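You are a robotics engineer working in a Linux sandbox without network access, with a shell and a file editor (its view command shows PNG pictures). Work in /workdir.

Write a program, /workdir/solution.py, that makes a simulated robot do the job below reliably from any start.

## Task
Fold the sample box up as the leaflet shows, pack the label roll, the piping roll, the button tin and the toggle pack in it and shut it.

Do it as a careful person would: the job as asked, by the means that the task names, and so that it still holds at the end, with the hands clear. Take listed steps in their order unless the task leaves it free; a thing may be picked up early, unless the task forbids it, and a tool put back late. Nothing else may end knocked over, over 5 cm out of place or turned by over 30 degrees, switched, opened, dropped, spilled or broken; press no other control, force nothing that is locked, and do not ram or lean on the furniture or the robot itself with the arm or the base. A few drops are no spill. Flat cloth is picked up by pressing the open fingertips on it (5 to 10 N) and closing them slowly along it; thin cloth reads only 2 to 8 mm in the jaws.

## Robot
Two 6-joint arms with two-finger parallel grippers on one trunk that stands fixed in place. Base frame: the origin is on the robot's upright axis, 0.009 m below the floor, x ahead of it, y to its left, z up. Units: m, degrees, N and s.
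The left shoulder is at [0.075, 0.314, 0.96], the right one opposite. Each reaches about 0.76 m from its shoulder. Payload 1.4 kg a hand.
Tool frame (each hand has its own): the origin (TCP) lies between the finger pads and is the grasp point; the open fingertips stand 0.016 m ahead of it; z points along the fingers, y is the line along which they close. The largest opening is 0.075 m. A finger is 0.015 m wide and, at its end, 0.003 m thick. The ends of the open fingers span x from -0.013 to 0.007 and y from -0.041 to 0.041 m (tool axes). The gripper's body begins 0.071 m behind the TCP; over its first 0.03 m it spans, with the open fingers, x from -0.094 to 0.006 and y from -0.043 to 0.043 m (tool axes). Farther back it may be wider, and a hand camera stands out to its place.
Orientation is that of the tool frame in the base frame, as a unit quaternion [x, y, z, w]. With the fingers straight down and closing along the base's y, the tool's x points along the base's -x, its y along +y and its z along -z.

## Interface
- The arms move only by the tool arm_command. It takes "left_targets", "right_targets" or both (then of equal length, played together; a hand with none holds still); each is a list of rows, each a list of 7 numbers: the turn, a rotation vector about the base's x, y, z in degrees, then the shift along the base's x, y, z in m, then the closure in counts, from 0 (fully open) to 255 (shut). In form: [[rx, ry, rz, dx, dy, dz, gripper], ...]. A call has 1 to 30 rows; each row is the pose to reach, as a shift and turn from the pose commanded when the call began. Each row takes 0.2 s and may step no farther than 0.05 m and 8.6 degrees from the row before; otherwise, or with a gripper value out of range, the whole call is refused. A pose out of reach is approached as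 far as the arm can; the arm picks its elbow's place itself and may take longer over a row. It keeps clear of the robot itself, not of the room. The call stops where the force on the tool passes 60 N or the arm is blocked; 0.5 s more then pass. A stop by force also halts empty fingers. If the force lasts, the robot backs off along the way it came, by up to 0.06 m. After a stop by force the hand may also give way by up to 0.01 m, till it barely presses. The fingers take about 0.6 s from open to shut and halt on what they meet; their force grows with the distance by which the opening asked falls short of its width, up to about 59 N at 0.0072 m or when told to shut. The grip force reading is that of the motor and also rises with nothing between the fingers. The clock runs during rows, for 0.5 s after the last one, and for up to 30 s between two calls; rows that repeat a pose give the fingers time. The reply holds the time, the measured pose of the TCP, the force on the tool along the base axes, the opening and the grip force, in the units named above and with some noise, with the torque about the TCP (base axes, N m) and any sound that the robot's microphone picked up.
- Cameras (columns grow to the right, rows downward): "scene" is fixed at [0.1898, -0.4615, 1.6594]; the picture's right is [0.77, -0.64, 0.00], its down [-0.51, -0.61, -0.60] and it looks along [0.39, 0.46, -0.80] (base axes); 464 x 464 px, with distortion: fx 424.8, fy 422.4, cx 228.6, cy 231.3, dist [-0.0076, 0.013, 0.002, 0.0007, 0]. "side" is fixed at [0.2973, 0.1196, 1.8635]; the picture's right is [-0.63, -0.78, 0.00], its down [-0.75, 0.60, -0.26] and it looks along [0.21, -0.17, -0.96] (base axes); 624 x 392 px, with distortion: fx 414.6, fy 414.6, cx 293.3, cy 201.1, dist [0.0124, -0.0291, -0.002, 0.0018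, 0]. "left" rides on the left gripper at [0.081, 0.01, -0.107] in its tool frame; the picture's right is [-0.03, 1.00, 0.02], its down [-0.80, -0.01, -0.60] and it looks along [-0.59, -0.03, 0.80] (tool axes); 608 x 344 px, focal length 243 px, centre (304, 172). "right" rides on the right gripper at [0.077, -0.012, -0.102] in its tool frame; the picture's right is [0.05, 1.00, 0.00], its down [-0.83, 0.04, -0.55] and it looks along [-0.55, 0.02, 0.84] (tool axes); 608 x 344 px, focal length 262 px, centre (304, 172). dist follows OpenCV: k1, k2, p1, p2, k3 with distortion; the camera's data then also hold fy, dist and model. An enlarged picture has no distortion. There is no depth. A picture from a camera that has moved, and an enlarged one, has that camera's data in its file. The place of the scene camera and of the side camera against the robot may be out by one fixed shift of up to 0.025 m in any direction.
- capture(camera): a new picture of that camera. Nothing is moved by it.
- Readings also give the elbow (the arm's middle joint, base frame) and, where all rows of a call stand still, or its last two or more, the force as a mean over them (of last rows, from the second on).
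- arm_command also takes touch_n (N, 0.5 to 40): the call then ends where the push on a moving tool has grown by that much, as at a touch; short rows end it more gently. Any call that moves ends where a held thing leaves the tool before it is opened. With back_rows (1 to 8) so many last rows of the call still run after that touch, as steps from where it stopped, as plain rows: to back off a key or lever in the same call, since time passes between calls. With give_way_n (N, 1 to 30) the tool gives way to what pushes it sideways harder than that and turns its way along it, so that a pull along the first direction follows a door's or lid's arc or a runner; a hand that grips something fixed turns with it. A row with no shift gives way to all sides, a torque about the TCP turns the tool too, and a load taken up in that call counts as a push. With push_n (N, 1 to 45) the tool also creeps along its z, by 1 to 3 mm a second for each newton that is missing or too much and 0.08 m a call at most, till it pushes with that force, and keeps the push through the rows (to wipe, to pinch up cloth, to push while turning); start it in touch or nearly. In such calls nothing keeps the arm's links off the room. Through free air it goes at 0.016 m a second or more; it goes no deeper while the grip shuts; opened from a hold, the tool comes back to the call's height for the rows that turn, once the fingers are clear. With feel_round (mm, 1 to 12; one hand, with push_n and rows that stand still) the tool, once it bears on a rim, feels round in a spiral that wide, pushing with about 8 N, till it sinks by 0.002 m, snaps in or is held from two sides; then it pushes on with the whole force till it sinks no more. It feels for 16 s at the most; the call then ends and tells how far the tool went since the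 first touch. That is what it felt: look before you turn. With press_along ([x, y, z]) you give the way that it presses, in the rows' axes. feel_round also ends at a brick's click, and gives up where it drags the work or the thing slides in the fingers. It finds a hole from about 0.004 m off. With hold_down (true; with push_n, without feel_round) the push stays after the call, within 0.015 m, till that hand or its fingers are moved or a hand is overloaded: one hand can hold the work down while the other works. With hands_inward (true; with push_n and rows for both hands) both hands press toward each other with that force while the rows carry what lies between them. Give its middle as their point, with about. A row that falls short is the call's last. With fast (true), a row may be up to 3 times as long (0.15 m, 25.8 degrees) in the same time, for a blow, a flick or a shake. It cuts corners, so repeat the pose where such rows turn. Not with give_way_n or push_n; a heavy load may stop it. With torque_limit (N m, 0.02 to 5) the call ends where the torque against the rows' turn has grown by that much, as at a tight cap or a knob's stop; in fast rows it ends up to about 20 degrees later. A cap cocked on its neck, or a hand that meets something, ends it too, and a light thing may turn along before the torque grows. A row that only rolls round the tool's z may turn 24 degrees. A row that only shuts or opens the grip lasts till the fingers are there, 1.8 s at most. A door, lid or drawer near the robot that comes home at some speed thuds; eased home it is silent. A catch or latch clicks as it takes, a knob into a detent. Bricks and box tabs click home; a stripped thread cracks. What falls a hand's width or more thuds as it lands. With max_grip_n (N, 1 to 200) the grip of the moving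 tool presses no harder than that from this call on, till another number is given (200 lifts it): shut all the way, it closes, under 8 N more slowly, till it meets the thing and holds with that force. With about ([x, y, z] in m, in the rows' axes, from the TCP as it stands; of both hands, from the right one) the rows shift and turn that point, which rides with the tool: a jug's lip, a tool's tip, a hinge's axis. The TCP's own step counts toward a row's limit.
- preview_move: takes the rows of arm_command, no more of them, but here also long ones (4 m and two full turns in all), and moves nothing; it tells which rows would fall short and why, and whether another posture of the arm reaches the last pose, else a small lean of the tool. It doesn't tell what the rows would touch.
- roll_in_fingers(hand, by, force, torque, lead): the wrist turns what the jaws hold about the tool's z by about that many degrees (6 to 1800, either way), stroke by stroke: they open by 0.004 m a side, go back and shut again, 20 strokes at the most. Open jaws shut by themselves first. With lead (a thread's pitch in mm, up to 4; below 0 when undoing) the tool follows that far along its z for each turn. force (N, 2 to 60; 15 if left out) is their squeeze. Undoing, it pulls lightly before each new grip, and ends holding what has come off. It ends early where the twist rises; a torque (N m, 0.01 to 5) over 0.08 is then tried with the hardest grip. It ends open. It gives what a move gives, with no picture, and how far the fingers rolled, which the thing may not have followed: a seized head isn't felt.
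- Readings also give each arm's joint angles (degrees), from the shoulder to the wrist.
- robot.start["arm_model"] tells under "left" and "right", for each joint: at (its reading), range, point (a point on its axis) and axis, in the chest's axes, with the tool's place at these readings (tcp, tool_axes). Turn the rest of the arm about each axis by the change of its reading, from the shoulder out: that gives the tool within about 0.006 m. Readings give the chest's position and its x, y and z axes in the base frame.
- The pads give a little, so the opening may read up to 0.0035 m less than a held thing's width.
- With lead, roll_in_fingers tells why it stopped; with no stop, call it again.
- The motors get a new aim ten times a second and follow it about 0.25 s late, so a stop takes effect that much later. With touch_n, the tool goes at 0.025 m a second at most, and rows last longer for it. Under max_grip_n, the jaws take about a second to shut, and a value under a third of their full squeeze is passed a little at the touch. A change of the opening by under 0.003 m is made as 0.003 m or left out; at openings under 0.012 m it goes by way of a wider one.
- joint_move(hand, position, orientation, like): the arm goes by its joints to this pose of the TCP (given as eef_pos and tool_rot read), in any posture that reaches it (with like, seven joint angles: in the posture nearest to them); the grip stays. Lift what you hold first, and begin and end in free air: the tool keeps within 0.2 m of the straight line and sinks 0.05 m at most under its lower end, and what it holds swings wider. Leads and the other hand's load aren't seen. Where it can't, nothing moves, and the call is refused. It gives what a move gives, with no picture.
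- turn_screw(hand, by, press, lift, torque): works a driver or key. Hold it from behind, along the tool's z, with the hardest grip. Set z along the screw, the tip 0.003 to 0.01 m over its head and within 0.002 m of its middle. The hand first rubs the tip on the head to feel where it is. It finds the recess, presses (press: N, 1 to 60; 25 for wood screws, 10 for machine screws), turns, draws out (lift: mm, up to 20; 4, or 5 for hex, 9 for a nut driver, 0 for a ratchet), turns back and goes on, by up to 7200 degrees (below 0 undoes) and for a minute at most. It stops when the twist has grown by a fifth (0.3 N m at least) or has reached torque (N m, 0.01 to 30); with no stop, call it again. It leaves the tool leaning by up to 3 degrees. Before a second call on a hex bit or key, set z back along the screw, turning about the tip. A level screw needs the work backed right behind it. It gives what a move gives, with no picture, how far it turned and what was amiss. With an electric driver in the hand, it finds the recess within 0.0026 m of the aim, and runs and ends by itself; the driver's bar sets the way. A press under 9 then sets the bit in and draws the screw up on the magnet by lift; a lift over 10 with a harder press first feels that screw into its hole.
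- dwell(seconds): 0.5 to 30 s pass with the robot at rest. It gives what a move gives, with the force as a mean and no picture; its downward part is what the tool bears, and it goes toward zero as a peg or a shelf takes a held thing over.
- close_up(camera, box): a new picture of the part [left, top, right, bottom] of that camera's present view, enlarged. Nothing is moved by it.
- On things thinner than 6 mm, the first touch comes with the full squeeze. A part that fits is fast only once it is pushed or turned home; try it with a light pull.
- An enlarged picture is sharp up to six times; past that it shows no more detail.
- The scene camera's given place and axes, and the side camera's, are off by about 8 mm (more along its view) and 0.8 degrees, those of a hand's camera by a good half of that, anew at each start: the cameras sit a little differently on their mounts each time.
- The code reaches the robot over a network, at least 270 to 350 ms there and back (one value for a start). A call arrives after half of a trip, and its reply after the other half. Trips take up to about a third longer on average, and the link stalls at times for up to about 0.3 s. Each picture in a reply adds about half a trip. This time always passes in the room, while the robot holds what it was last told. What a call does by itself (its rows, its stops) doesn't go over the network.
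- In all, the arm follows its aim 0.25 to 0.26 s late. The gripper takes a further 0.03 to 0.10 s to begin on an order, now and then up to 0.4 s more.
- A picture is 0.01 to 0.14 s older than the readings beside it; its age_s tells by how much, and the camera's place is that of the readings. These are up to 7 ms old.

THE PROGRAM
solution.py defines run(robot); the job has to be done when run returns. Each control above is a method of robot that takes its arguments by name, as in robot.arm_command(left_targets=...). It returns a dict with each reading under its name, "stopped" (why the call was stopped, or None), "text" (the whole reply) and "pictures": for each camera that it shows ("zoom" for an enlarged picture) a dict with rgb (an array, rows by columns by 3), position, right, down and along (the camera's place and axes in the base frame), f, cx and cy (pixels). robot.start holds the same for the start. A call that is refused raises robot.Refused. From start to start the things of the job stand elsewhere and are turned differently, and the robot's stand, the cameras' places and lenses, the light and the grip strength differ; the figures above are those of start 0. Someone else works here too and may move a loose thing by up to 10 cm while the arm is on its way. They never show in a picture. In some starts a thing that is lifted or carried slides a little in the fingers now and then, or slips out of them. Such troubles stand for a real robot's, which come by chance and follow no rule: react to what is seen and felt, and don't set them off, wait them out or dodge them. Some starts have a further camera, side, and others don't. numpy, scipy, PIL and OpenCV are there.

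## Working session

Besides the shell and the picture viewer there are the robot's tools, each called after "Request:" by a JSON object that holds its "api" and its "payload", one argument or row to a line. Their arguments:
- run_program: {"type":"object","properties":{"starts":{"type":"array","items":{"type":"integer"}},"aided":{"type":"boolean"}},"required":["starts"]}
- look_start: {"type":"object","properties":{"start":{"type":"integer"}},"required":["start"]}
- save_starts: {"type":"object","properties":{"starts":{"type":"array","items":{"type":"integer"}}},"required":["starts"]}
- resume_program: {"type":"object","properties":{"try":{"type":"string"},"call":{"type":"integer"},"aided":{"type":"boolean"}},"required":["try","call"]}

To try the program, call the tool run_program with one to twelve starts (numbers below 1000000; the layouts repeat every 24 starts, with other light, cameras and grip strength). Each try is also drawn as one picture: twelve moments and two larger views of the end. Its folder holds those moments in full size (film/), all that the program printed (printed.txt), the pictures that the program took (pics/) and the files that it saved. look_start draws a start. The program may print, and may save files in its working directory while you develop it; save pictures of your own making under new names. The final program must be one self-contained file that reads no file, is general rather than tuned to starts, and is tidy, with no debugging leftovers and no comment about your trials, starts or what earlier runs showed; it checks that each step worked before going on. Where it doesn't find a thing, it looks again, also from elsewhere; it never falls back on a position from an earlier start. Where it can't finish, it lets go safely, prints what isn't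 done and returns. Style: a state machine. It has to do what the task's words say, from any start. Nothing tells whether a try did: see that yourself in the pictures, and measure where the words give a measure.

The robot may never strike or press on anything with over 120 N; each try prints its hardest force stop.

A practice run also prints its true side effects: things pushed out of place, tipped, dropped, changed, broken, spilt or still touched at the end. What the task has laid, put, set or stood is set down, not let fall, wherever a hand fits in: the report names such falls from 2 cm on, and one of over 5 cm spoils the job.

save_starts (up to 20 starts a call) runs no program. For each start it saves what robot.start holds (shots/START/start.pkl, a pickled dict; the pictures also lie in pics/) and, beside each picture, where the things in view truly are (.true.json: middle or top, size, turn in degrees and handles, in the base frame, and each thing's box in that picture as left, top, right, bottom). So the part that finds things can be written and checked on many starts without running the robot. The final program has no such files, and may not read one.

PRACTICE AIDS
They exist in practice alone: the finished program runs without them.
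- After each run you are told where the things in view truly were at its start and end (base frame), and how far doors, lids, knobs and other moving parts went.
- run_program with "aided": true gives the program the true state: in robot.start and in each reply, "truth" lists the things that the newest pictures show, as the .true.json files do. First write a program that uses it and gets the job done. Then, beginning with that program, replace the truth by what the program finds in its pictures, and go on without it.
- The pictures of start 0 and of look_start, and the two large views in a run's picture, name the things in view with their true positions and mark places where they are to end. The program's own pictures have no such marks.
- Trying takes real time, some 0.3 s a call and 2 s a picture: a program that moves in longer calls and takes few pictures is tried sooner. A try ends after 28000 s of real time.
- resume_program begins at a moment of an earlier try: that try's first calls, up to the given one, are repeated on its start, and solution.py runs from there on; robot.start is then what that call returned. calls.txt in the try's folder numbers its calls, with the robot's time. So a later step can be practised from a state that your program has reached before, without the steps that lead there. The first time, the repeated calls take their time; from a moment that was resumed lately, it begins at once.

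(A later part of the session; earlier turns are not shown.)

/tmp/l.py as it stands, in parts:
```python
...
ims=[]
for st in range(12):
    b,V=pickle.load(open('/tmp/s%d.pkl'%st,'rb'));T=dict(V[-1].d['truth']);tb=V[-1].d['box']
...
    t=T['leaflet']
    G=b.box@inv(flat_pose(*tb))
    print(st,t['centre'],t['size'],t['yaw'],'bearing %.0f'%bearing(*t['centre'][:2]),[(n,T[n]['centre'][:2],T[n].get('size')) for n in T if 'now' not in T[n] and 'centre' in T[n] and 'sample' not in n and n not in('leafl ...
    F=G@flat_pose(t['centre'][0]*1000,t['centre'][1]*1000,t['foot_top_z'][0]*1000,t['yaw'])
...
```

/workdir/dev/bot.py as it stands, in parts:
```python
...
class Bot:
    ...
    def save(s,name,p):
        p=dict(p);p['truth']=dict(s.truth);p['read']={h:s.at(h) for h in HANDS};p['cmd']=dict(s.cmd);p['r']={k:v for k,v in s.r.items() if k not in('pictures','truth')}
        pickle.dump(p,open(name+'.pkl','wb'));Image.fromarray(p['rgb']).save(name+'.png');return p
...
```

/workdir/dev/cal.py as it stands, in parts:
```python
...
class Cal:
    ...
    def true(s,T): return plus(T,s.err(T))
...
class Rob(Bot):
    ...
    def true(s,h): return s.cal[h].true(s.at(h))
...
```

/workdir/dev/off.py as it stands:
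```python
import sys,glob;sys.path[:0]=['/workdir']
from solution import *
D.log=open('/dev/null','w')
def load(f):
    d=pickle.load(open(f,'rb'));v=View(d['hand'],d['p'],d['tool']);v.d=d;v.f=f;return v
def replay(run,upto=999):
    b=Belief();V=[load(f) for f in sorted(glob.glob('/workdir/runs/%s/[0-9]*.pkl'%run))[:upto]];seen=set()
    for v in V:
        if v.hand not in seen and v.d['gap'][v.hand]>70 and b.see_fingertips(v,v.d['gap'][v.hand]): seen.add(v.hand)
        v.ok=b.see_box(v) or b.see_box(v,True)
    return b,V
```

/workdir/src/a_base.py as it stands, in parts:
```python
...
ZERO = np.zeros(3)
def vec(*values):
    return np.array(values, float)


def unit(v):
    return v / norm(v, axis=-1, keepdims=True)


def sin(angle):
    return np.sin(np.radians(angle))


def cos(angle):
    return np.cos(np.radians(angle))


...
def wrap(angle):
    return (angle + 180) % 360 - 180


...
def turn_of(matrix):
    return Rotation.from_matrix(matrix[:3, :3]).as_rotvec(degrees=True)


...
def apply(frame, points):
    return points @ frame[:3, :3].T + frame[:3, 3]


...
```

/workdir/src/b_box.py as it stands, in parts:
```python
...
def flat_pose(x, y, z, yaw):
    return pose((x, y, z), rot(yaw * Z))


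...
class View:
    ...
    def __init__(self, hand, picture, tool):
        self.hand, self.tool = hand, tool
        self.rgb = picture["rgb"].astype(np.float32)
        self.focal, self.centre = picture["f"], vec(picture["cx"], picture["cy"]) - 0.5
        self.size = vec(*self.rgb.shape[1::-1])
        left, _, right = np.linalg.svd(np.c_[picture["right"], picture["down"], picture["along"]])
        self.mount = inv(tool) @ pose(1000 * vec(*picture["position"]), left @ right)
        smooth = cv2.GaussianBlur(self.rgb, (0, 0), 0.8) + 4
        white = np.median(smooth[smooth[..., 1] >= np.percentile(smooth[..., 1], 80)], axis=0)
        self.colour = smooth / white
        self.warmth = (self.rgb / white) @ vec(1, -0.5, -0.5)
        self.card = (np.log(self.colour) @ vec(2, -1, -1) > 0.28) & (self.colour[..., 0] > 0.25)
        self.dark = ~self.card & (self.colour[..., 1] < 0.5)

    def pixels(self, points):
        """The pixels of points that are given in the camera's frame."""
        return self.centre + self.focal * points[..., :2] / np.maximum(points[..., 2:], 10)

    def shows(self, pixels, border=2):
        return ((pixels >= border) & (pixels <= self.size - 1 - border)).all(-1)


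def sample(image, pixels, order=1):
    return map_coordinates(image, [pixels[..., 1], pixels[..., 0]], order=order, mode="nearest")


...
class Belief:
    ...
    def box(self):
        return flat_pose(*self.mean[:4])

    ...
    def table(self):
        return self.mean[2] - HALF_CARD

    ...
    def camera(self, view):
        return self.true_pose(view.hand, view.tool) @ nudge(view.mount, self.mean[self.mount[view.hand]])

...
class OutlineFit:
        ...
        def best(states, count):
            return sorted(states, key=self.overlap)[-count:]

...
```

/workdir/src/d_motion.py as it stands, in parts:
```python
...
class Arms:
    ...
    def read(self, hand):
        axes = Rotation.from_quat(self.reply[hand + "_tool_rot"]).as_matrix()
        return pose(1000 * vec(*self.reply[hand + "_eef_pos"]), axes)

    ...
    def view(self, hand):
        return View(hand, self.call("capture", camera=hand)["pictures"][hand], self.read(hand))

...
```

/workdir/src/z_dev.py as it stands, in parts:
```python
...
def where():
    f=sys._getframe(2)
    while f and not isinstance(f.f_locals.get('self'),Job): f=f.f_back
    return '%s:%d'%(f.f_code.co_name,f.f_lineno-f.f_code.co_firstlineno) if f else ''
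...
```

View /workdir/v/a.png

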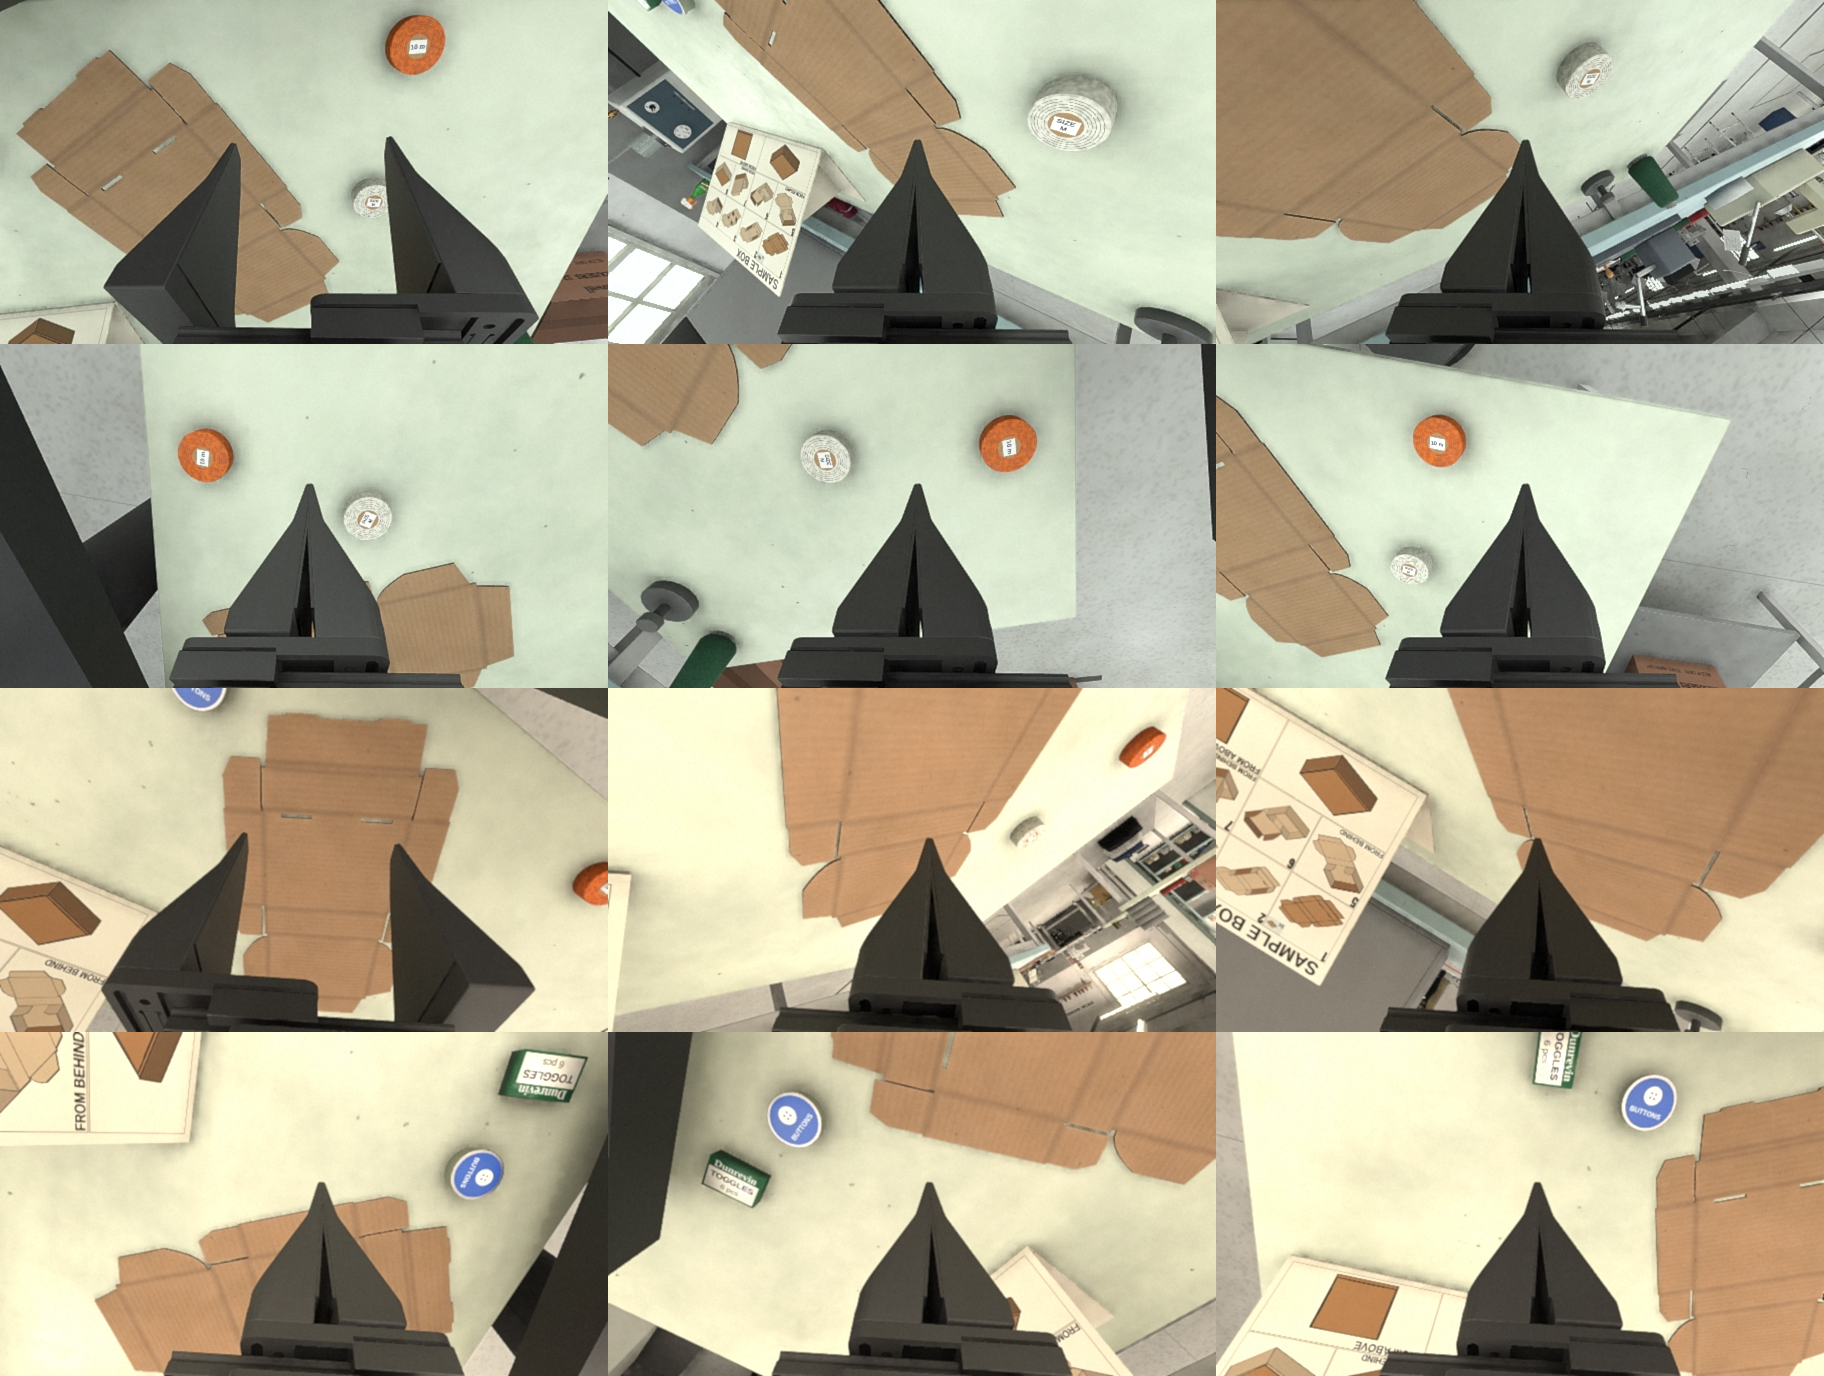

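```bash
cd /workdir && python3 - <<'E'
s=open('/tmp/l.py').read()
s=s.replace("T=V[-1].d['truth'];t=T['leaflet'];tb=V[-1].d['box']","""T=dict(V[-1].d['truth']);tb=V[-1].d['box']
    for f in glob.glob('/workdir/shots/%d/pics/*.true.json'%st):
        j=json.load(open(f));j=j if isinstance(j,list) else j.get('things',[])
        for e in j: T.setdefault(e['name'],e)
    if 'leaflet' not in T: print(st,'none');ims.append(np.zeros((267,384,3),'u1'));continue
    t=T['leaflet']""").replace("if 'now' not in T[n] and","if 'now' not in T[n] and 'centre' in T[n] and 'sample' not in n and")
open('/tmp/l.py','w').write(s)
E
python3 /tmp/l.py
```

```text
0 none
1 [0.697, -0.455, 0.875] [0.42, 0.193, 0.265] -91.0 bearing -33 []
2 [0.595, -0.503, 0.872] [0.42, 0.193, 0.265] -102.0 bearing -40 []
3 none
4 none
5 [0.703, -0.409, 0.872] [0.42, 0.193, 0.265] -73.0 bearing -30 []
6 none
7 [0.705, -0.208, 0.866] [0.42, 0.193, 0.265] -91.0 bearing -16 []
8 none
9 [0.773, -0.291, 0.882] [0.42, 0.193, 0.265] -61.0 bearing -21 []
10 [0.75, -0.311, 0.863] [0.42, 0.193, 0.265] -76.0 bearing -23 []
11 [0.704, -0.403, 0.873] [0.42, 0.193, 0.265] -96.0 bearing -30 []
```

View /workdir/v/a.png

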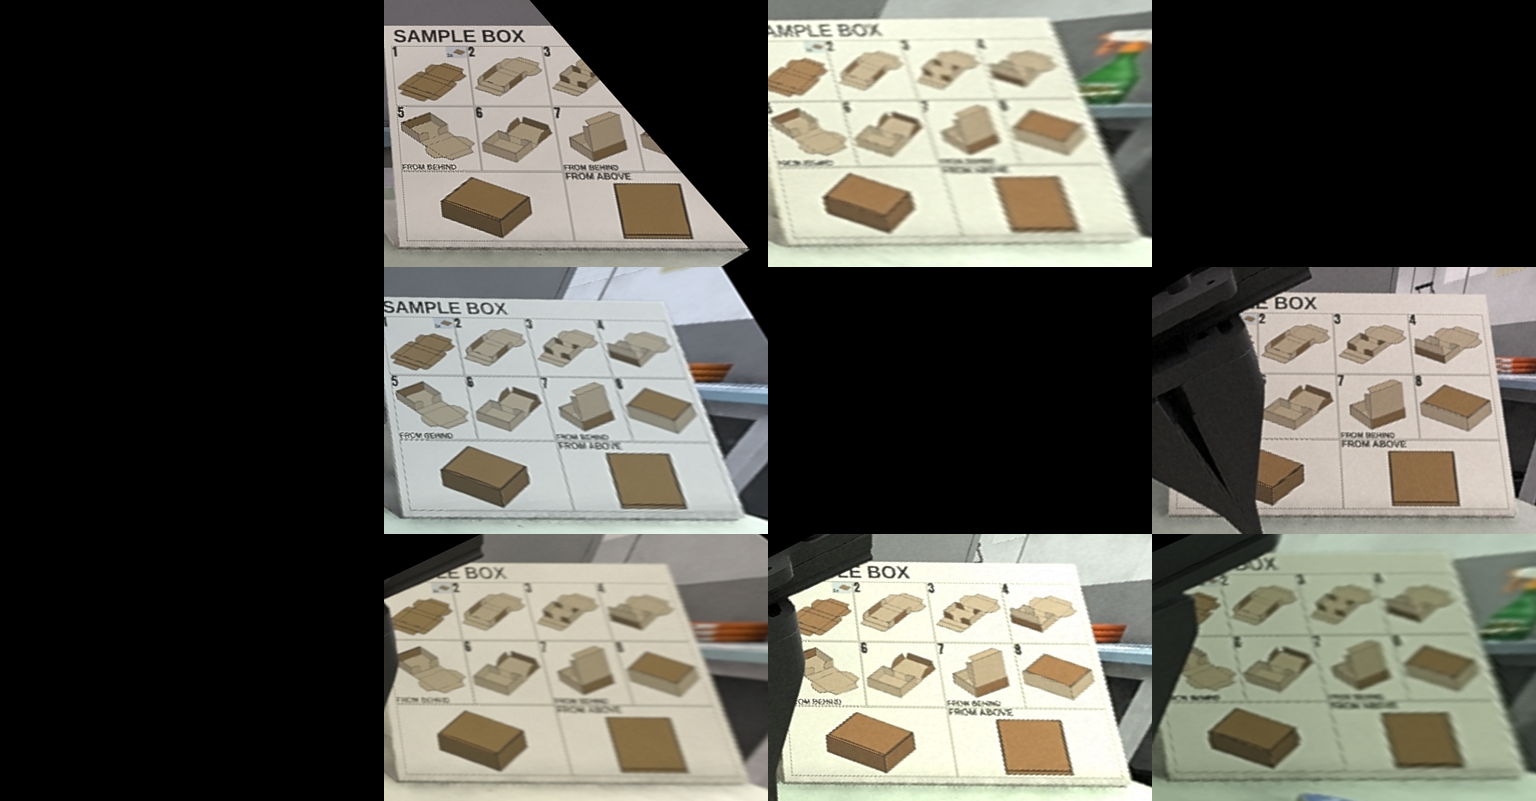

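```bash
cd /workdir
cat > /tmp/c.py <<'E'
import sys;sys.path[:0]=['/workdir/dev']
from off import *
rows=[];stats={}
for st in range(12):
    b,V=pickle.load(open('/tmp/s%d.pkl'%st,'rb'));T=V[-1].d['truth'];G=b.box@inv(flat_pose(*V[-1].d['box']));col=[]
    for n in('label roll','piping roll','button tin','toggle pack'):
        c0=apply(G,1000*vec(*T[n]['centre']));c0[2]=b.table+20
        x,y=np.meshgrid(np.arange(45,-45,-.75),np.arange(45,-45,-.75),indexing='ij');P=c0+np.stack([x,y,0*x],-1);best=(-1,)
        for v in V:
            C=b.camera(v);c=apply(inv(C),P);px=v.pixels(c).astype('f4');ok=(v.shows(px)&(c[...,2]>20)).mean()*(sample(v.dark,px,0).mean()<.25)
            sc=ok**6*(C[2,3]-c0[2])/norm(C[:3,3]-c0)**3
            if sc>best[0]: best=sc,cv2.remap(v.colour.astype('f4'),px[...,0],px[...,1],1)
        im=best[1];r=np.hypot(x,y);col.append(np.clip(im*220,0,255).astype('u1'))
        stats.setdefault(n,[]).append(np.r_[np.median(im[(r>14)&(r<20)],0)*100,np.round(np.array(T[n].get('size',[0,0,T[n].get('top_z',0)-T['sample box']['foot_top_z'][0]]))*1000)])
    rows.append(np.vstack(col))
Image.fromarray(np.hstack(rows)).save('/workdir/v/a.png')
for n in stats: print(n);print(np.array(stats[n]).T.astype(int))
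E
python3 /tmp/c.py
```

```text
label roll
[[ 84 109  96  85  96 108  93 101  98  89 104  99]
 [ 81 101  92  82  93 102  90  97  99  88  96  96]
 [ 81 107  95  84  95 108  93  99  92  89 103  97]
 [  0   0   0   0   0   0   0   0   0   0   0   0]
 [  0   0   0   0   0   0   0   0   0   0   0   0]
 [ 19  19  21  17  20  20  20  20  19  20  19  20]]
piping roll
[[ 88 106  91  71  87 105  86  89 104  80  99  86]
 [ 43  46  48  35  46  59  47  56  59  46  51  49]
 [ 30  38  30  29  22  45  27  29  27  24  41  26]
 [  0   0   0   0   0   0   0   0   0   0   0   0]
 [  0   0   0   0   0   0   0   0   0   0   0   0]
 [ 20  18  21  18  20  18  18  19  20  18  20  17]]
button tin
[[ 38  44  47  29  35  39  35  30  42  39  29  37]
 [ 55  56  58  47  45  45  50  52  59  50  40  50]
 [ 92 107  99  86  76  77  84 104 102  82  78 100]
 [ 47  52  54  53  53  52  46  49  52  46  53  52]
 [ 47  52  54  53  53  52  46  49  52  46  53  52]
 [ 22  20  19  21  19  20  19  19  20  19  20  20]]
toggle pack
[[ 90 103  76  87 107  84  82 109  98  85  92  93]
 [ 89 101  77  87 103  81  80 110 101  84  88  89]
 [ 96 109  80  90 110  85  85 115  93  88  94  97]
 [ 60  58  58  66  62  60  57  59  63  62  58  62]
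 [ 40  39  39  45  42  41  39  40  43  42  40  42]
 [ 22  20  19  21  20  19  19  19  19  22  20  19]]
```

View /workdir/v/a.png

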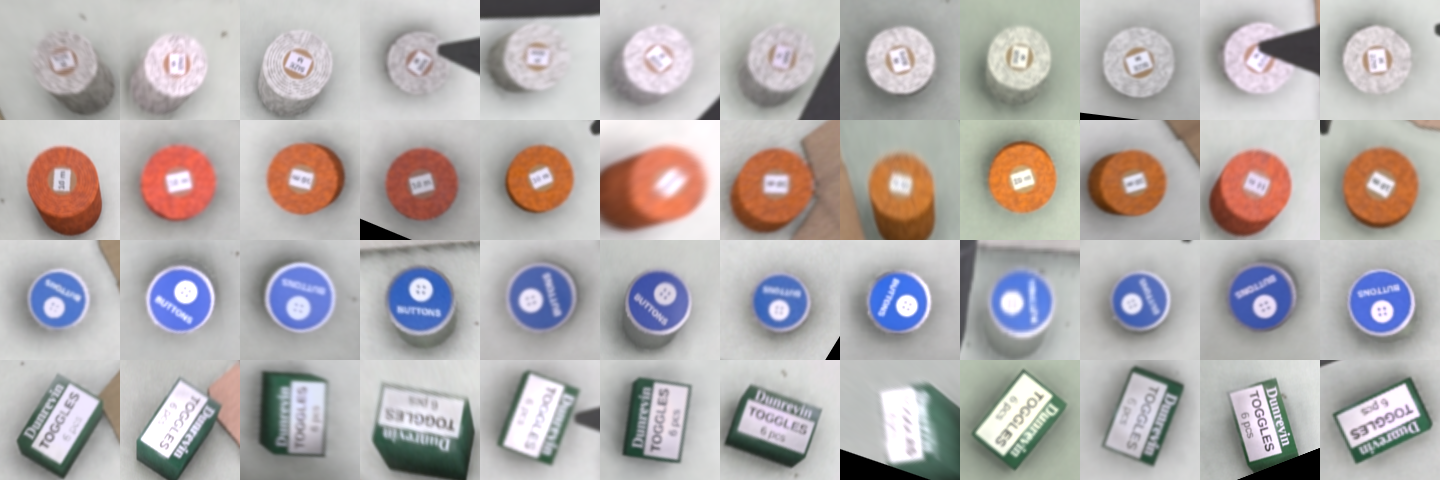

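```bash
cd /workdir && cat > src/c_things.py <<'E'
# ------------------------------------------------------------------------------ the table's things

THINGS = ("label roll", "piping roll", "button tin", "toggle pack")
THING_HEIGHT, THING_RADIUS = 20, 35
Sighting = namedtuple("Sighting", "likeness place yaw")


def grid(centre, reach, cell):
    steps = [cell * np.arange(-(side // cell), side // cell + 1) for side in reach]
    return np.stack(np.meshgrid(*steps, indexing="ij"), -1) + vec(*centre)


def turned(places, yaw):
    x, y = np.moveaxis(places, -1, 0)
    return np.stack([x * cos(yaw) - y * sin(yaw), x * sin(yaw) + y * cos(yaw)], -1)


def outside_box(places, half):
    """How far places lie outside a box round the origin; negative inside."""
    over = abs(places) - half
    return norm(np.maximum(over, 0), axis=-1) + np.minimum(over.max(-1), 0)


def plan(belief, view, places, height):
    """The view's colours at a grid of places this high over the table; NaN where it does not show them."""
    points = apply(inv(belief.camera(view)), np.insert(places, 2, belief.table + height, -1))
    pixels = view.pixels(points).astype(np.float32)
    parts = cv2.connectedComponents(view.dark.astype(np.uint8))[1]
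    gripper = cv2.dilate(np.isin(parts, parts[-3][parts[-3] > 0]).astype(np.uint8), np.ones((7, 7)))
    colours = cv2.remap(view.colour, pixels[..., 0], pixels[..., 1], cv2.INTER_LINEAR)
    colours[~view.shows(pixels) | (points[..., 2] < 20) | (sample(gripper, pixels, 0) > 0)] = np.nan
    return colours


def portrait(thing, places):
    """The colours of a thing's top, its long side along x, and which of the places belong to it or its rim."""
    radius, white = norm(places, axis=-1), (0.88, 0.87, 0.92)
    layers = {
        "label roll": [(radius - 26, (0.97, 0.94, 0.96)), (radius - 11.5, (0.8, 0.66, 0.55)), (radius - 8, white)],
        "piping roll": [(radius - 26, (0.9, 0.48, 0.29)), (radius - 7.5, white)],
        "button tin": [(radius - 25.5, white), (radius - 23.5, (0.47, 0.58, 0.92))],
        "toggle pack": [(outside_box(places, (30, 20.5)), (0.3, 0.42, 0.36)),
                        (outside_box(places - (0, 5), (27, 12.5)), white)],
    }[thing]
    colours = np.full(3, 0.76)
    for beyond, colour in layers:
        colours = colours + np.clip(0.5 - beyond / 2, 0, 1)[..., None] * (colour - colours)
    return colours, layers[0][0] < 5


def sight(belief, view, thing, places, allowed=True):
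    """The place of the grid at which the view looks most like the thing."""
    cell = places[1, 0, 0] - places[0, 0, 0]
    tones = vec([0.33, 2, 0], [0.33, -2, -2], [0.33, 0, 2])
    seen = (np.nan_to_num(plan(belief, view, places, THING_HEIGHT), nan=0.8) @ tones).astype(np.float32)
    sightings = []
    for yaw in np.arange(0, 360, 3 * cell ** 2) if thing == "toggle pack" else [0]:
        colours, mask = portrait(thing, turned(grid((0, 0), (42, 42), cell), -yaw))
        weights = mask / mask.sum()
        drawn = (colours - colours[mask].mean(0)) @ tones
        common = sum(cv2.filter2D(seen[..., tone], -1, drawn[..., tone] * weights) for tone in range(3))
        spread = cv2.filter2D((seen ** 2).sum(2), -1, weights) - (cv2.filter2D(seen, -1, weights) ** 2).sum(2)
        likeness = allowed * 2 * common / (spread + (drawn[mask] ** 2).sum(1).mean())
        best = np.unravel_index(likeness.argmax(), likeness.shape)
        sightings.append(Sighting(likeness[best], places[best], yaw))
    return max(sightings, key=lambda sighting: sighting.likeness)


E
./build; cat > /tmp/c2.py <<'E'
import sys;sys.path[:0]=['/workdir/dev']
from off import *
P=grid((430,0),(300,560),3)
for st in range(12):
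    b,V=pickle.load(open('/tmp/s%d.pkl'%st,'rb'));T=V[-1].d['truth'];G=b.box@inv(flat_pose(*V[-1].d['box']));out=[];t0=time.time()
    for n in THINGS:
        c0=apply(G,1000*vec(*T[n]['centre']))[:2]
        S=[sight(b,v,n,P) for v in V];good=sorted([s.likeness for s in S if norm(s.place-c0)<20])[::-1];bad=max([s for s in S if norm(s.place-c0)>=40],key=lambda s:s.likeness)
        out.append('%s|%.2f'%(' '.join('%.2f'%g for g in (good+[0,0])[:2]),bad.likeness))
    print(st,'   '.join(out),'%.1fs'%(time.time()-t0))
E
python3 /tmp/c2.py
```

```text
0 0.58 0.55|0.27   0.77 0.74|0.20   0.76 0.75|0.39   0.61 0.59|0.57 5.3s
1 0.55 0.44|0.28   0.74 0.67|0.31   0.75 0.74|0.30   0.59 0.52|0.68 5.2s
2 0.70 0.70|0.26   0.82 0.80|0.32   0.82 0.81|0.22   0.54 0.00|0.59 5.2s
3 0.35 0.33|0.27   0.80 0.68|0.24   0.76 0.75|0.25   0.34 0.00|0.57 5.4s
4 0.55 0.51|0.28   0.90 0.84|0.32   0.72 0.71|0.25   0.66 0.59|0.66 5.2s
5 0.67 0.61|0.26   0.70 0.57|0.32   0.78 0.77|0.27   0.71 0.67|0.60 5.5s
6 0.54 0.51|0.27   0.59 0.58|0.31   0.75 0.73|0.23   0.70 0.60|0.57 5.2s
7 0.66 0.66|0.34   0.76 0.75|0.33   0.72 0.71|0.33   0.53 0.00|0.58 5.4s
8 0.60 0.58|0.28   0.89 0.82|0.27   0.76 0.75|0.38   0.58 0.00|0.64 5.4s
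9 0.70 0.67|0.29   0.78 0.77|0.24   0.73 0.73|0.25   0.69 0.53|0.61 5.3s
10 0.61 0.59|0.26   0.84 0.72|0.33   0.78 0.76|0.35   0.63 0.55|0.59 5.2s
11 0.67 0.63|0.31   0.71 0.64|0.26   0.80 0.79|0.23   0.61 0.58|0.61 5.4s
```

```bash
cd /workdir && cat > /tmp/c3.py <<'E'
import sys;sys.path[:0]=['/workdir/dev']
from off import *
P=grid((430,0),(300,560),3);cols=[];acc=[]
for st in range(12):
    b,V=pickle.load(open('/tmp/s%d.pkl'%st,'rb'));T=V[-1].d['truth'];G=b.box@inv(flat_pose(*V[-1].d['box']));n='toggle pack'
    c0=apply(G,1000*vec(*T[n]['centre']))[:2]
    S=[(sight(b,v,n,P,norm(P-c0,axis=-1)>40),v) for v in V];S.sort(key=lambda s:-s[0].likeness)
    g=max([(sight(b,v,n,grid(c0,(60,60),1),norm(grid((0,0),(60,60),1),axis=-1)<15),v) for v in V],key=lambda s:s[0].likeness)
    ims=[plan(b,v,s.place+turned(grid((0,0),(55,55),1),s.yaw),20) for s,v in [g]+S[:2]];acc.append(ims[0]);print('%.2f'%g[0].likeness,end=' ')
    cols.append(np.vstack(ims))
m=np.nanmedian(acc,0);cols.append(np.vstack([m,portrait(n,grid((0,0),(55,55),1))[0],m]))
print((m[45:65,25:86:2].mean(0).T*100).astype(int));print((m[55:95:2,55:65].mean(1).T*100).astype(int))
Image.fromarray(np.clip(np.nan_to_num(np.hstack(cols))*220,0,255).astype('u1')).save('/workdir/v/a.png')
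E
python3 /tmp/c3.py
```

```text
0.64 0.66 0.64 0.54 0.67 0.74 0.79 0.52 0.62 0.70 0.74 0.62 [[ 76  72  69  65  61  55  40  33  31  32  43  71  97  96  89  96 104 107 100  90  92  96 107 105  82  68  78  76  59  47  63]
 [ 76  73  70  66  61  57  45  42  40  42  53  76  99  94  89  93 101 101  98  88  89  92 102 102  83  71  80  79  61  57  66]
 [ 76  72  69  64  60  55  41  38  35  36  48  77 105 101  93  98 109 111 106  93  95  99 110 109  87  72  83  82  60  52  65]]
[[100  98 101  99  99  98  97  98  98 100  97  99 103 100  63  63  68  71  71  75]
 [ 97  95  97  95  96  95  94  94  94  97  95  96 101  99  68  65  70  72  71  75]
 [105 102 105 103 102 101 100 100 102 103 100 102 106 103  67  63  68  70  70  75]]
```

View /workdir/v/a.png

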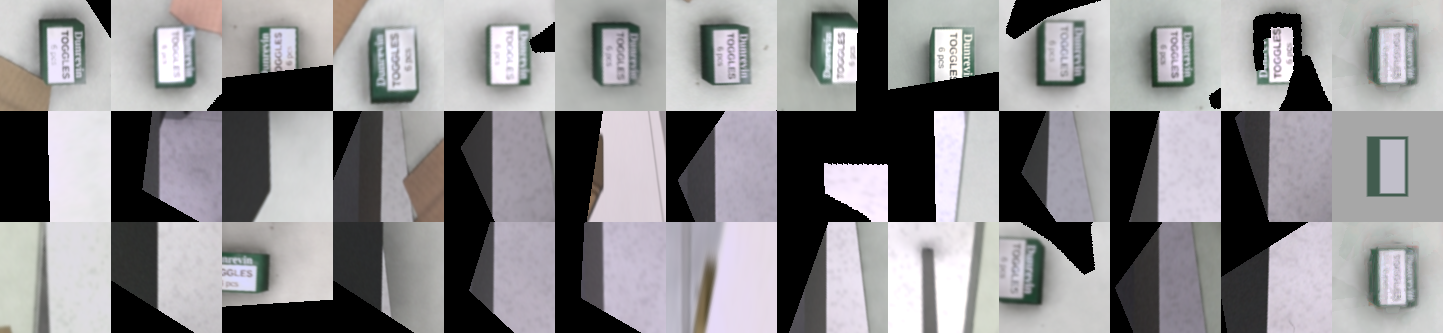

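```bash
cd /workdir && python3 - <<'E'
s=open('src/c_things.py').read()
i=s.index('def portrait')
s=s[:i].replace("""    parts = cv2.connectedComponents(view.dark.astype(np.uint8))[1]
""","""    black = view.dark & (view.colour[..., 1] < 1.2 * view.colour[..., 0])
    parts = cv2.connectedComponents(black.astype(np.uint8))[1]
""")+'''def portrait(thing, places, foot):
    """A thing's colours at the level of its top, and which of the places belong to it or lie close round it.

    Its long side lies along x; its foot shows shifted against its top.
    """
    def beyond(at):
        return outside_box(at, (30, 20.5)) if thing == "toggle pack" else norm(at, axis=-1) - 26

    rim, white = beyond(places), (0.9, 0.88, 0.94)
    wall = np.min([beyond(places - part * foot) for part in np.linspace(0, 1, 6)], 0)
    layers = {
        "label roll": [(wall, (0.72, 0.71, 0.7)), (rim, (0.97, 0.94, 0.96)), (rim + 14.5, (0.8, 0.66, 0.55)),
                       (rim + 18, white)],
        "piping roll": [(wall, (0.6, 0.3, 0.18)), (rim, (0.9, 0.48, 0.29)), (rim + 18.5, white)],
        "button tin": [(wall, (0.55, 0.55, 0.55)), (rim + 0.5, white), (rim + 2.5, (0.47, 0.58, 0.92))],
        "toggle pack": [(wall, (0.2, 0.33, 0.27)), (outside_box(places + (0, 14), (23, 3.5)), (0.65, 0.72, 0.72)),
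                        (outside_box(places - (0, 5), (27, 12.5)), white)],
    }[thing]
    colours = np.interp(wall, [0, 12], [0.72, 0.88])[..., None] * np.ones(3)
    for outside, colour in layers:
        colours += np.clip(0.5 - outside / 3, 0, 1)[..., None] * (colour - colours)
    return colours, wall < 10


def tones(colours):
    return np.sqrt(colours) @ vec([0.3, 2, 0], [0.3, -2, -2], [0.3, 0, 2])


def best_match(belief, view, thing, places, foot=ZERO[:2], allowed=True):
    """The place of the grid at which the view looks most like the thing."""
    cell = places[1, 0, 0] - places[0, 0, 0]
    seen = tones(np.nan_to_num(plan(belief, view, places, THING_HEIGHT), nan=0.8)).astype(np.float32)
    sightings = []
    for yaw in np.arange(0, 360, 3 * cell ** 2) if thing == "toggle pack" else [0]:
        colours, mask = portrait(thing, turned(grid((0, 0), (48, 48), cell), -yaw), turned(foot, -yaw))
        weights, drawn = mask / mask.sum(), tones(colours) - tones(colours[mask]).mean(0)
        common = sum(cv2.filter2D(seen[..., tone], -1, drawn[..., tone] * weights) for tone in range(3))
        spread = cv2.filter2D((seen ** 2).sum(2), -1, weights) - (cv2.filter2D(seen, -1, weights) ** 2).sum(2)
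        likeness = allowed * 2 * common / (spread + (drawn[mask] ** 2).sum(1).mean())
        best = np.unravel_index(likeness.argmax(), likeness.shape)
        sightings.append(Sighting(likeness[best], places[best], yaw))
    return max(sightings, key=lambda sighting: sighting.likeness)


def sight(belief, view, thing, places, allowed):
    """Seeks the thing over a coarse grid, then closely round the best place."""
    rough = best_match(belief, view, thing, places, allowed=allowed)
    if rough.likeness < 0.2:
        return rough
    camera = belief.camera(view)[:3, 3]
    foot = (camera[:2] - rough.place) * THING_HEIGHT / (camera[2] - belief.table)
    near = grid((0, 0), (66, 66), 1)
    return best_match(belief, view, thing, rough.place + near, foot, norm(near, axis=-1) < 18)


def optimise(score, centre, spread, count=400, rounds=8):
    """A state that scores highly, found by drawing ever closer round the best ones so far."""
    random = np.random.default_rng(0)
    states = centre + spread * random.uniform(-1, 1, (10 * count, len(centre)))
    for shrink in 0.25 * 0.6 ** np.arange(rounds):
        best = states[np.argsort(score(states))[-count // 10:]]
        states = np.r_[best, best.repeat(10, 0) + shrink * spread * random.normal(size=(count, len(centre)))]
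    return best[-1]


class Desk:
    """The table's edges and the leaflet's stand, as some views show them."""

    CELL = 5
    PLACES = grid((550, 0), (500, 850), CELL)

    def __init__(self, belief, views):
        def chart(feature, height):
            total = seen = 0
            for view in views:
                values = feature(np.log(plan(belief, view, self.PLACES, height)))
                rays = np.insert(self.PLACES, 2, belief.table, -1) - belief.camera(view)[:3, 3]
                weight = np.isfinite(values) * unit(rays)[..., 2] ** 4
                total, seen = total + weight * np.nan_to_num(values), seen + weight
            return cv2.blur(total / (seen + 1e-3), (3, 3))

        def brown(logs):
            return np.clip(logs @ vec(2, -1, -1) / 0.25 - 1, -1, 1)

        def pale_green(logs):
            return np.where(brown(logs) > 0, np.nan, np.clip((logs @ vec(-1, 3, -1) + 0.25) / 0.15, -1, 1))

        self.stand = self.find_stand({height: chart(brown, height) for height in (0, 45, 90)})
        self.table, self.half_width = self.find_table(chart(pale_green, 0))
        self.dbg=chart(pale_green, 0),chart(brown,45)

    def read(self, chart, states, places):
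        """The chart's values at places that are given in the frame (x, y, yaw) of each state."""
        cells = (states[:, None, :2] + turned(places, states[:, 2:3]) - self.PLACES[0, 0]) / self.CELL
        return sample(chart, cells[..., ::-1])

    def find_stand(self, charts):
        """The middle of the stand's front edge and its direction, from the two large pictures on the leaflet."""
        pictures, paper = [-130, -103, -76, 75, 97, 120], [-185, -165, -35, 0, 35, 160, 185]

        def score(states):
            return sum(weight * self.read(charts[height], states, vec(*[(x, height / 2) for x in row])).mean(1)
                       for weight, height, row in ((3, 45, pictures), (-1, 45, paper), (-1, 0, pictures),
                                                   (-1, 90, pictures)))

        return optimise(score, vec(700, 0, -90), vec(250, 700, 45), 3000)

    def find_table(self, chart):
        """The middle of the table's front edge and its direction, and half the table's width."""
        def edge_score(states, along, across):
            places = vec(*product(along, across))
            return self.read(chart, states, places).mean(1) - self.read(chart, states, places * [1, -1]).mean(1)

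        strip = (6, 15, 30, 50)
        front = optimise(lambda states: edge_score(states, range(-480, 481, 30), strip),
                         vec(230, 0, -90), vec(130, 0, 30))
        ends = []
        for sense in (-1, 1):
            offsets = sense * np.arange(400, 800, 5)
            states = np.insert(front[:2] + turned(np.c_[offsets, 0 * offsets + 120], front[2]), 2,
                               front[2] + 90 * sense, 1)
            ends.append(offsets[edge_score(states, range(-100, 101, 20), strip).argmax()])
        return vec(*front[:2] + turned(vec(np.mean(ends), 0), front[2]), front[2]), (ends[1] - ends[0]) / 2

    def support(self, places):
        """How far places lie within the table's edges."""
        return -outside_box(turned(places - self.table[:2], -self.table[2]) - (0, 400), (self.half_width, 400))

    def clearance(self, places):
        """How far places lie from the foot of the stand."""
        return outside_box(turned(places - self.stand[:2], -self.stand[2]) - (0, 200), (210, 200))


'''
open('src/c_things.py','w').write(s)
E
./build; cat > /tmp/c2.py <<'E'
import sys;sys.path[:0]=['/workdir/dev']
from off import *
P=grid((430,0),(330,600),3);ims=[]
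for st in range(12):
    b,V=pickle.load(open('/tmp/s%d.pkl'%st,'rb'));T=V[-1].d['truth'];G=b.box@inv(flat_pose(*V[-1].d['box']));out=[];t0=time.time();d=Desk(b,V);t1=time.time()
    A=(d.support(P)>10)&(d.clearance(P)>10)
    im=np.dstack([d.dbg[1]*100+120,d.dbg[0]*100+120,d.dbg[0]*100+120]);im[(abs(d.support(d.PLACES))<3)|(abs(d.clearance(d.PLACES))<3)]=255,255,0;ims.append(im[::-1,::-1])
    for n in THINGS:
        c0=apply(G,1000*vec(*T[n]['centre']))[:2]
        S=[sight(b,v,n,P,A) for v in V];good=sorted([s.likeness for s in S if norm(s.place-c0)<20])[::-1];bad=max([s for s in S if norm(s.place-c0)>=40],key=lambda s:s.likeness);s=max(S,key=lambda s:s.likeness)
        out.append('%s|%.2f %2.0f'%(' '.join('%.2f'%g for g in (good+[0,0])[:2]),bad.likeness,norm(s.place-c0)))
    print(st,'   '.join(out),'yaw %.0f'%wrap(s.yaw-T[n]['yaw']-turn_of(G)[2]),'%.1fs %.1fs'%(t1-t0,time.time()-t1))
Image.fromarray(np.vstack([np.hstack(ims[i:i+4]) for i in(0,4,8)]).astype('u1')).save('/workdir/v/a.png')
E
OMP_NUM_THREADS=1 python3 /tmp/c2.py
```

```text
0 0.68 0.61|0.45  1   0.94 0.93|0.30  2   0.84 0.83|0.44  2   0.85 0.81|0.36  9 yaw -10 1.5s 28.0s
1 0.67 0.62|0.46  4   0.90 0.87|0.37  2   0.85 0.85|0.37  1   0.75 0.73|0.38  1 yaw -179 1.4s 26.2s
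2 0.82 0.81|0.19  2   0.95 0.95|0.44  2   0.88 0.88|0.36  2   0.77 0.75|0.34  3 yaw 180 1.4s 25.5s
3 0.46 0.45|0.30  3   0.90 0.88|0.42  3   0.87 0.84|0.37  2   0.82 0.80|0.34  0 yaw -176 1.5s 26.6s
4 0.66 0.64|0.32  4   0.88 0.87|0.41  2   0.86 0.84|0.37  0   0.79 0.78|0.36  1 yaw 179 1.4s 27.8s
5 0.71 0.71|0.23  0   0.89 0.72|0.39  5   0.86 0.85|0.37  1   0.85 0.84|0.41  1 yaw -174 1.5s 28.0s
6 0.68 0.66|0.19  2   0.88 0.88|0.28  4   0.83 0.82|0.36  3   0.80 0.68|0.25  2 yaw -178 1.5s 25.1s
7 0.69 0.67|0.43  3   0.86 0.84|0.38  2   0.82 0.80|0.39  3   0.82 0.81|0.36  1 yaw -179 1.6s 28.2s
8 0.72 0.69|0.37  6   0.91 0.90|0.37  1   0.85 0.84|0.43  1   0.64 0.58|0.39  3 yaw -180 1.6s 29.9s
9 0.78 0.75|0.23  2   0.87 0.85|0.36  3   0.82 0.81|0.34  2   0.87 0.84|0.39  2 yaw 4 1.5s 28.9s
10 0.67 0.67|0.36  1   0.92 0.91|0.51  1   0.87 0.85|0.46  1   0.82 0.81|0.44  5 yaw -4 1.5s 28.6s
11 0.77 0.77|0.26  1   0.91 0.91|0.31  3   0.88 0.86|0.30  2   0.82 0.82|0.35  4 yaw 178 1.5s 27.5s
```

View /workdir/v/a.png

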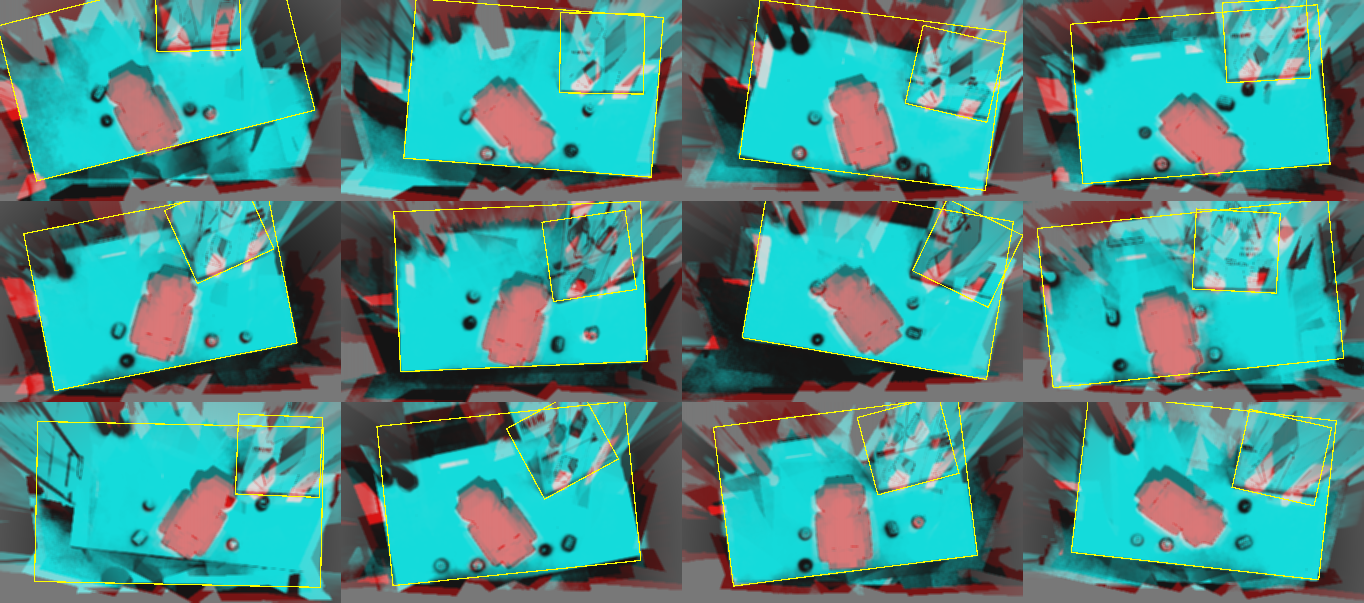

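```bash
cd /workdir && python3 - <<'E'
s=open('src/b_box.py').read()
s=s.replace("""        white = np.median(smooth[smooth[..., 1] >= np.percentile(smooth[..., 1], 80)], axis=0)
""","""        like_table = np.log(cv2.blur(smooth, (9, 9))) @ vec(-1, 2.4, -1)
        white = np.median(smooth[like_table >= np.percentile(like_table, 82)], axis=0)
""")
open('src/b_box.py','w').write(s)
s=open('src/c_things.py').read()
i=s.index('def sight');j=s.index('def optimise')
s=s[:i]+'''def sight(belief, views, thing, places, allowed=True):
    """Seeks the thing over a coarse grid in each view, then closely round the best places."""
    near, sightings = grid((0, 0), (66, 66), 1), []
    rough = {view: best_match(belief, view, thing, places, allowed=allowed) for view in views}
    for view in sorted(views, key=lambda view: rough[view].likeness)[-4:]:
        camera, place = belief.camera(view)[:3, 3], rough[view].place
        foot = (camera[:2] - place) * THING_HEIGHT / (camera[2] - belief.table)
        sightings.append(best_match(belief, view, thing, place + near, foot, norm(near, axis=-1) < 18))
    return max(sightings, key=lambda sighting: sighting.likeness)


'''+s[j:]
s=s.replace("np.clip((logs @ vec(-1, 3, -1) + 0.25) / 0.15, -1, 1))","np.clip((logs @ vec(-1, 2.3, -1) + 0.15) / 0.1, -1, 1))")
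i=s.index('    def find_table');j=s.index('    def support')
s=s[:i]+'''    def find_table(self, chart):
        """The middle of the table's front edge and its direction."""
        def strips(sense):
            depths = sense * vec(6, 15, 30, 50)
            ends = vec(*product(TABLE_HALF_WIDTH - depths, range(30, 300, 30)))
            return np.r_[vec(*product(range(-570, 571, 30), depths)), ends, ends * [-1, 1]]

        def score(states):
            return (self.read(chart, states, strips(1)) - self.read(chart, states, strips(-1))).mean(1)

        return optimise(score, vec(230, 0, -90), vec(130, 250, 30))

'''+s[j:]
s=s.replace("self.table, self.half_width =","self.table =").replace("self.half_width","TABLE_HALF_WIDTH").replace("THING_HEIGHT, THING_RADIUS = 20, 35","THING_HEIGHT, THING_RADIUS, TABLE_HALF_WIDTH = 20, 35, 615")
open('src/c_things.py','w').write(s)
s=open('/tmp/c2.py').read()
s=s.replace("b,V=pickle.load(open('/tmp/s%d.pkl'%st,'rb'));","b,V=pickle.load(open('/tmp/s%d.pkl'%st,'rb'));V=[load(v.f) for v in V];")
i=s.index("        S=[sight");j=s.index("    print(st")
s=s[:i]+"""        s=sight(b,V,n,P,A);bad=sight(b,V,n,P,A&(norm(P-c0,axis=-1)>50));out.append('%.2f|%.2f %2.0f'%(s.likeness,bad.likeness,norm(s.place-c0)))
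"""+s[j:]
open('/tmp/c2.py','w').write(s)
E
./build; OMP_NUM_THREADS=1 python3 /tmp/c2.py
```

```text
0 0.68|0.40  1   0.94|0.40  2   0.84|0.36  2   0.85|0.24  9 yaw -10 1.5s 25.3s
1 0.67|0.46  4   0.90|0.37  2   0.84|0.35  2   0.75|0.32  1 yaw -179 1.6s 25.3s
2 0.82|0.16  2   0.95|0.45  2   0.88|0.34  2   0.77|0.19  3 yaw 180 1.5s 27.1s
3 0.46|0.30  3   0.90|0.42  3   0.87|0.41  2   0.76|0.34  3 yaw -179 1.6s 27.9s
4 0.66|0.32  4   0.88|0.41  2   0.86|0.37  0   0.79|0.34  1 yaw 179 1.8s 28.1s
5 0.71|0.23  0   0.89|0.60  5   0.86|0.41  1   0.83|0.39  2 yaw 180 1.7s 27.7s
6 0.67|0.24  2   0.88|0.36  4   0.83|0.35  3   0.80|0.18  2 yaw -178 1.6s 27.1s
7 0.69|0.42  4   0.86|0.44  2   0.82|0.38  3   0.82|0.37  6 yaw -179 1.7s 26.9s
8 0.71|0.36  6   0.90|0.51  1   0.85|0.41  1   0.59|0.38  2 yaw -180 1.5s 26.3s
9 0.78|0.18  2   0.87|0.45  3   0.82|0.36  2   0.82|0.39  1 yaw -179 1.7s 27.7s
10 0.67|0.31  1   0.92|0.54  1   0.88|0.41  1   0.81|0.32  2 yaw -178 1.7s 26.7s
11 0.77|0.26  1   0.91|0.33  8   0.88|0.30  2   0.82|0.30  3 yaw 178 1.6s 26.6s
```

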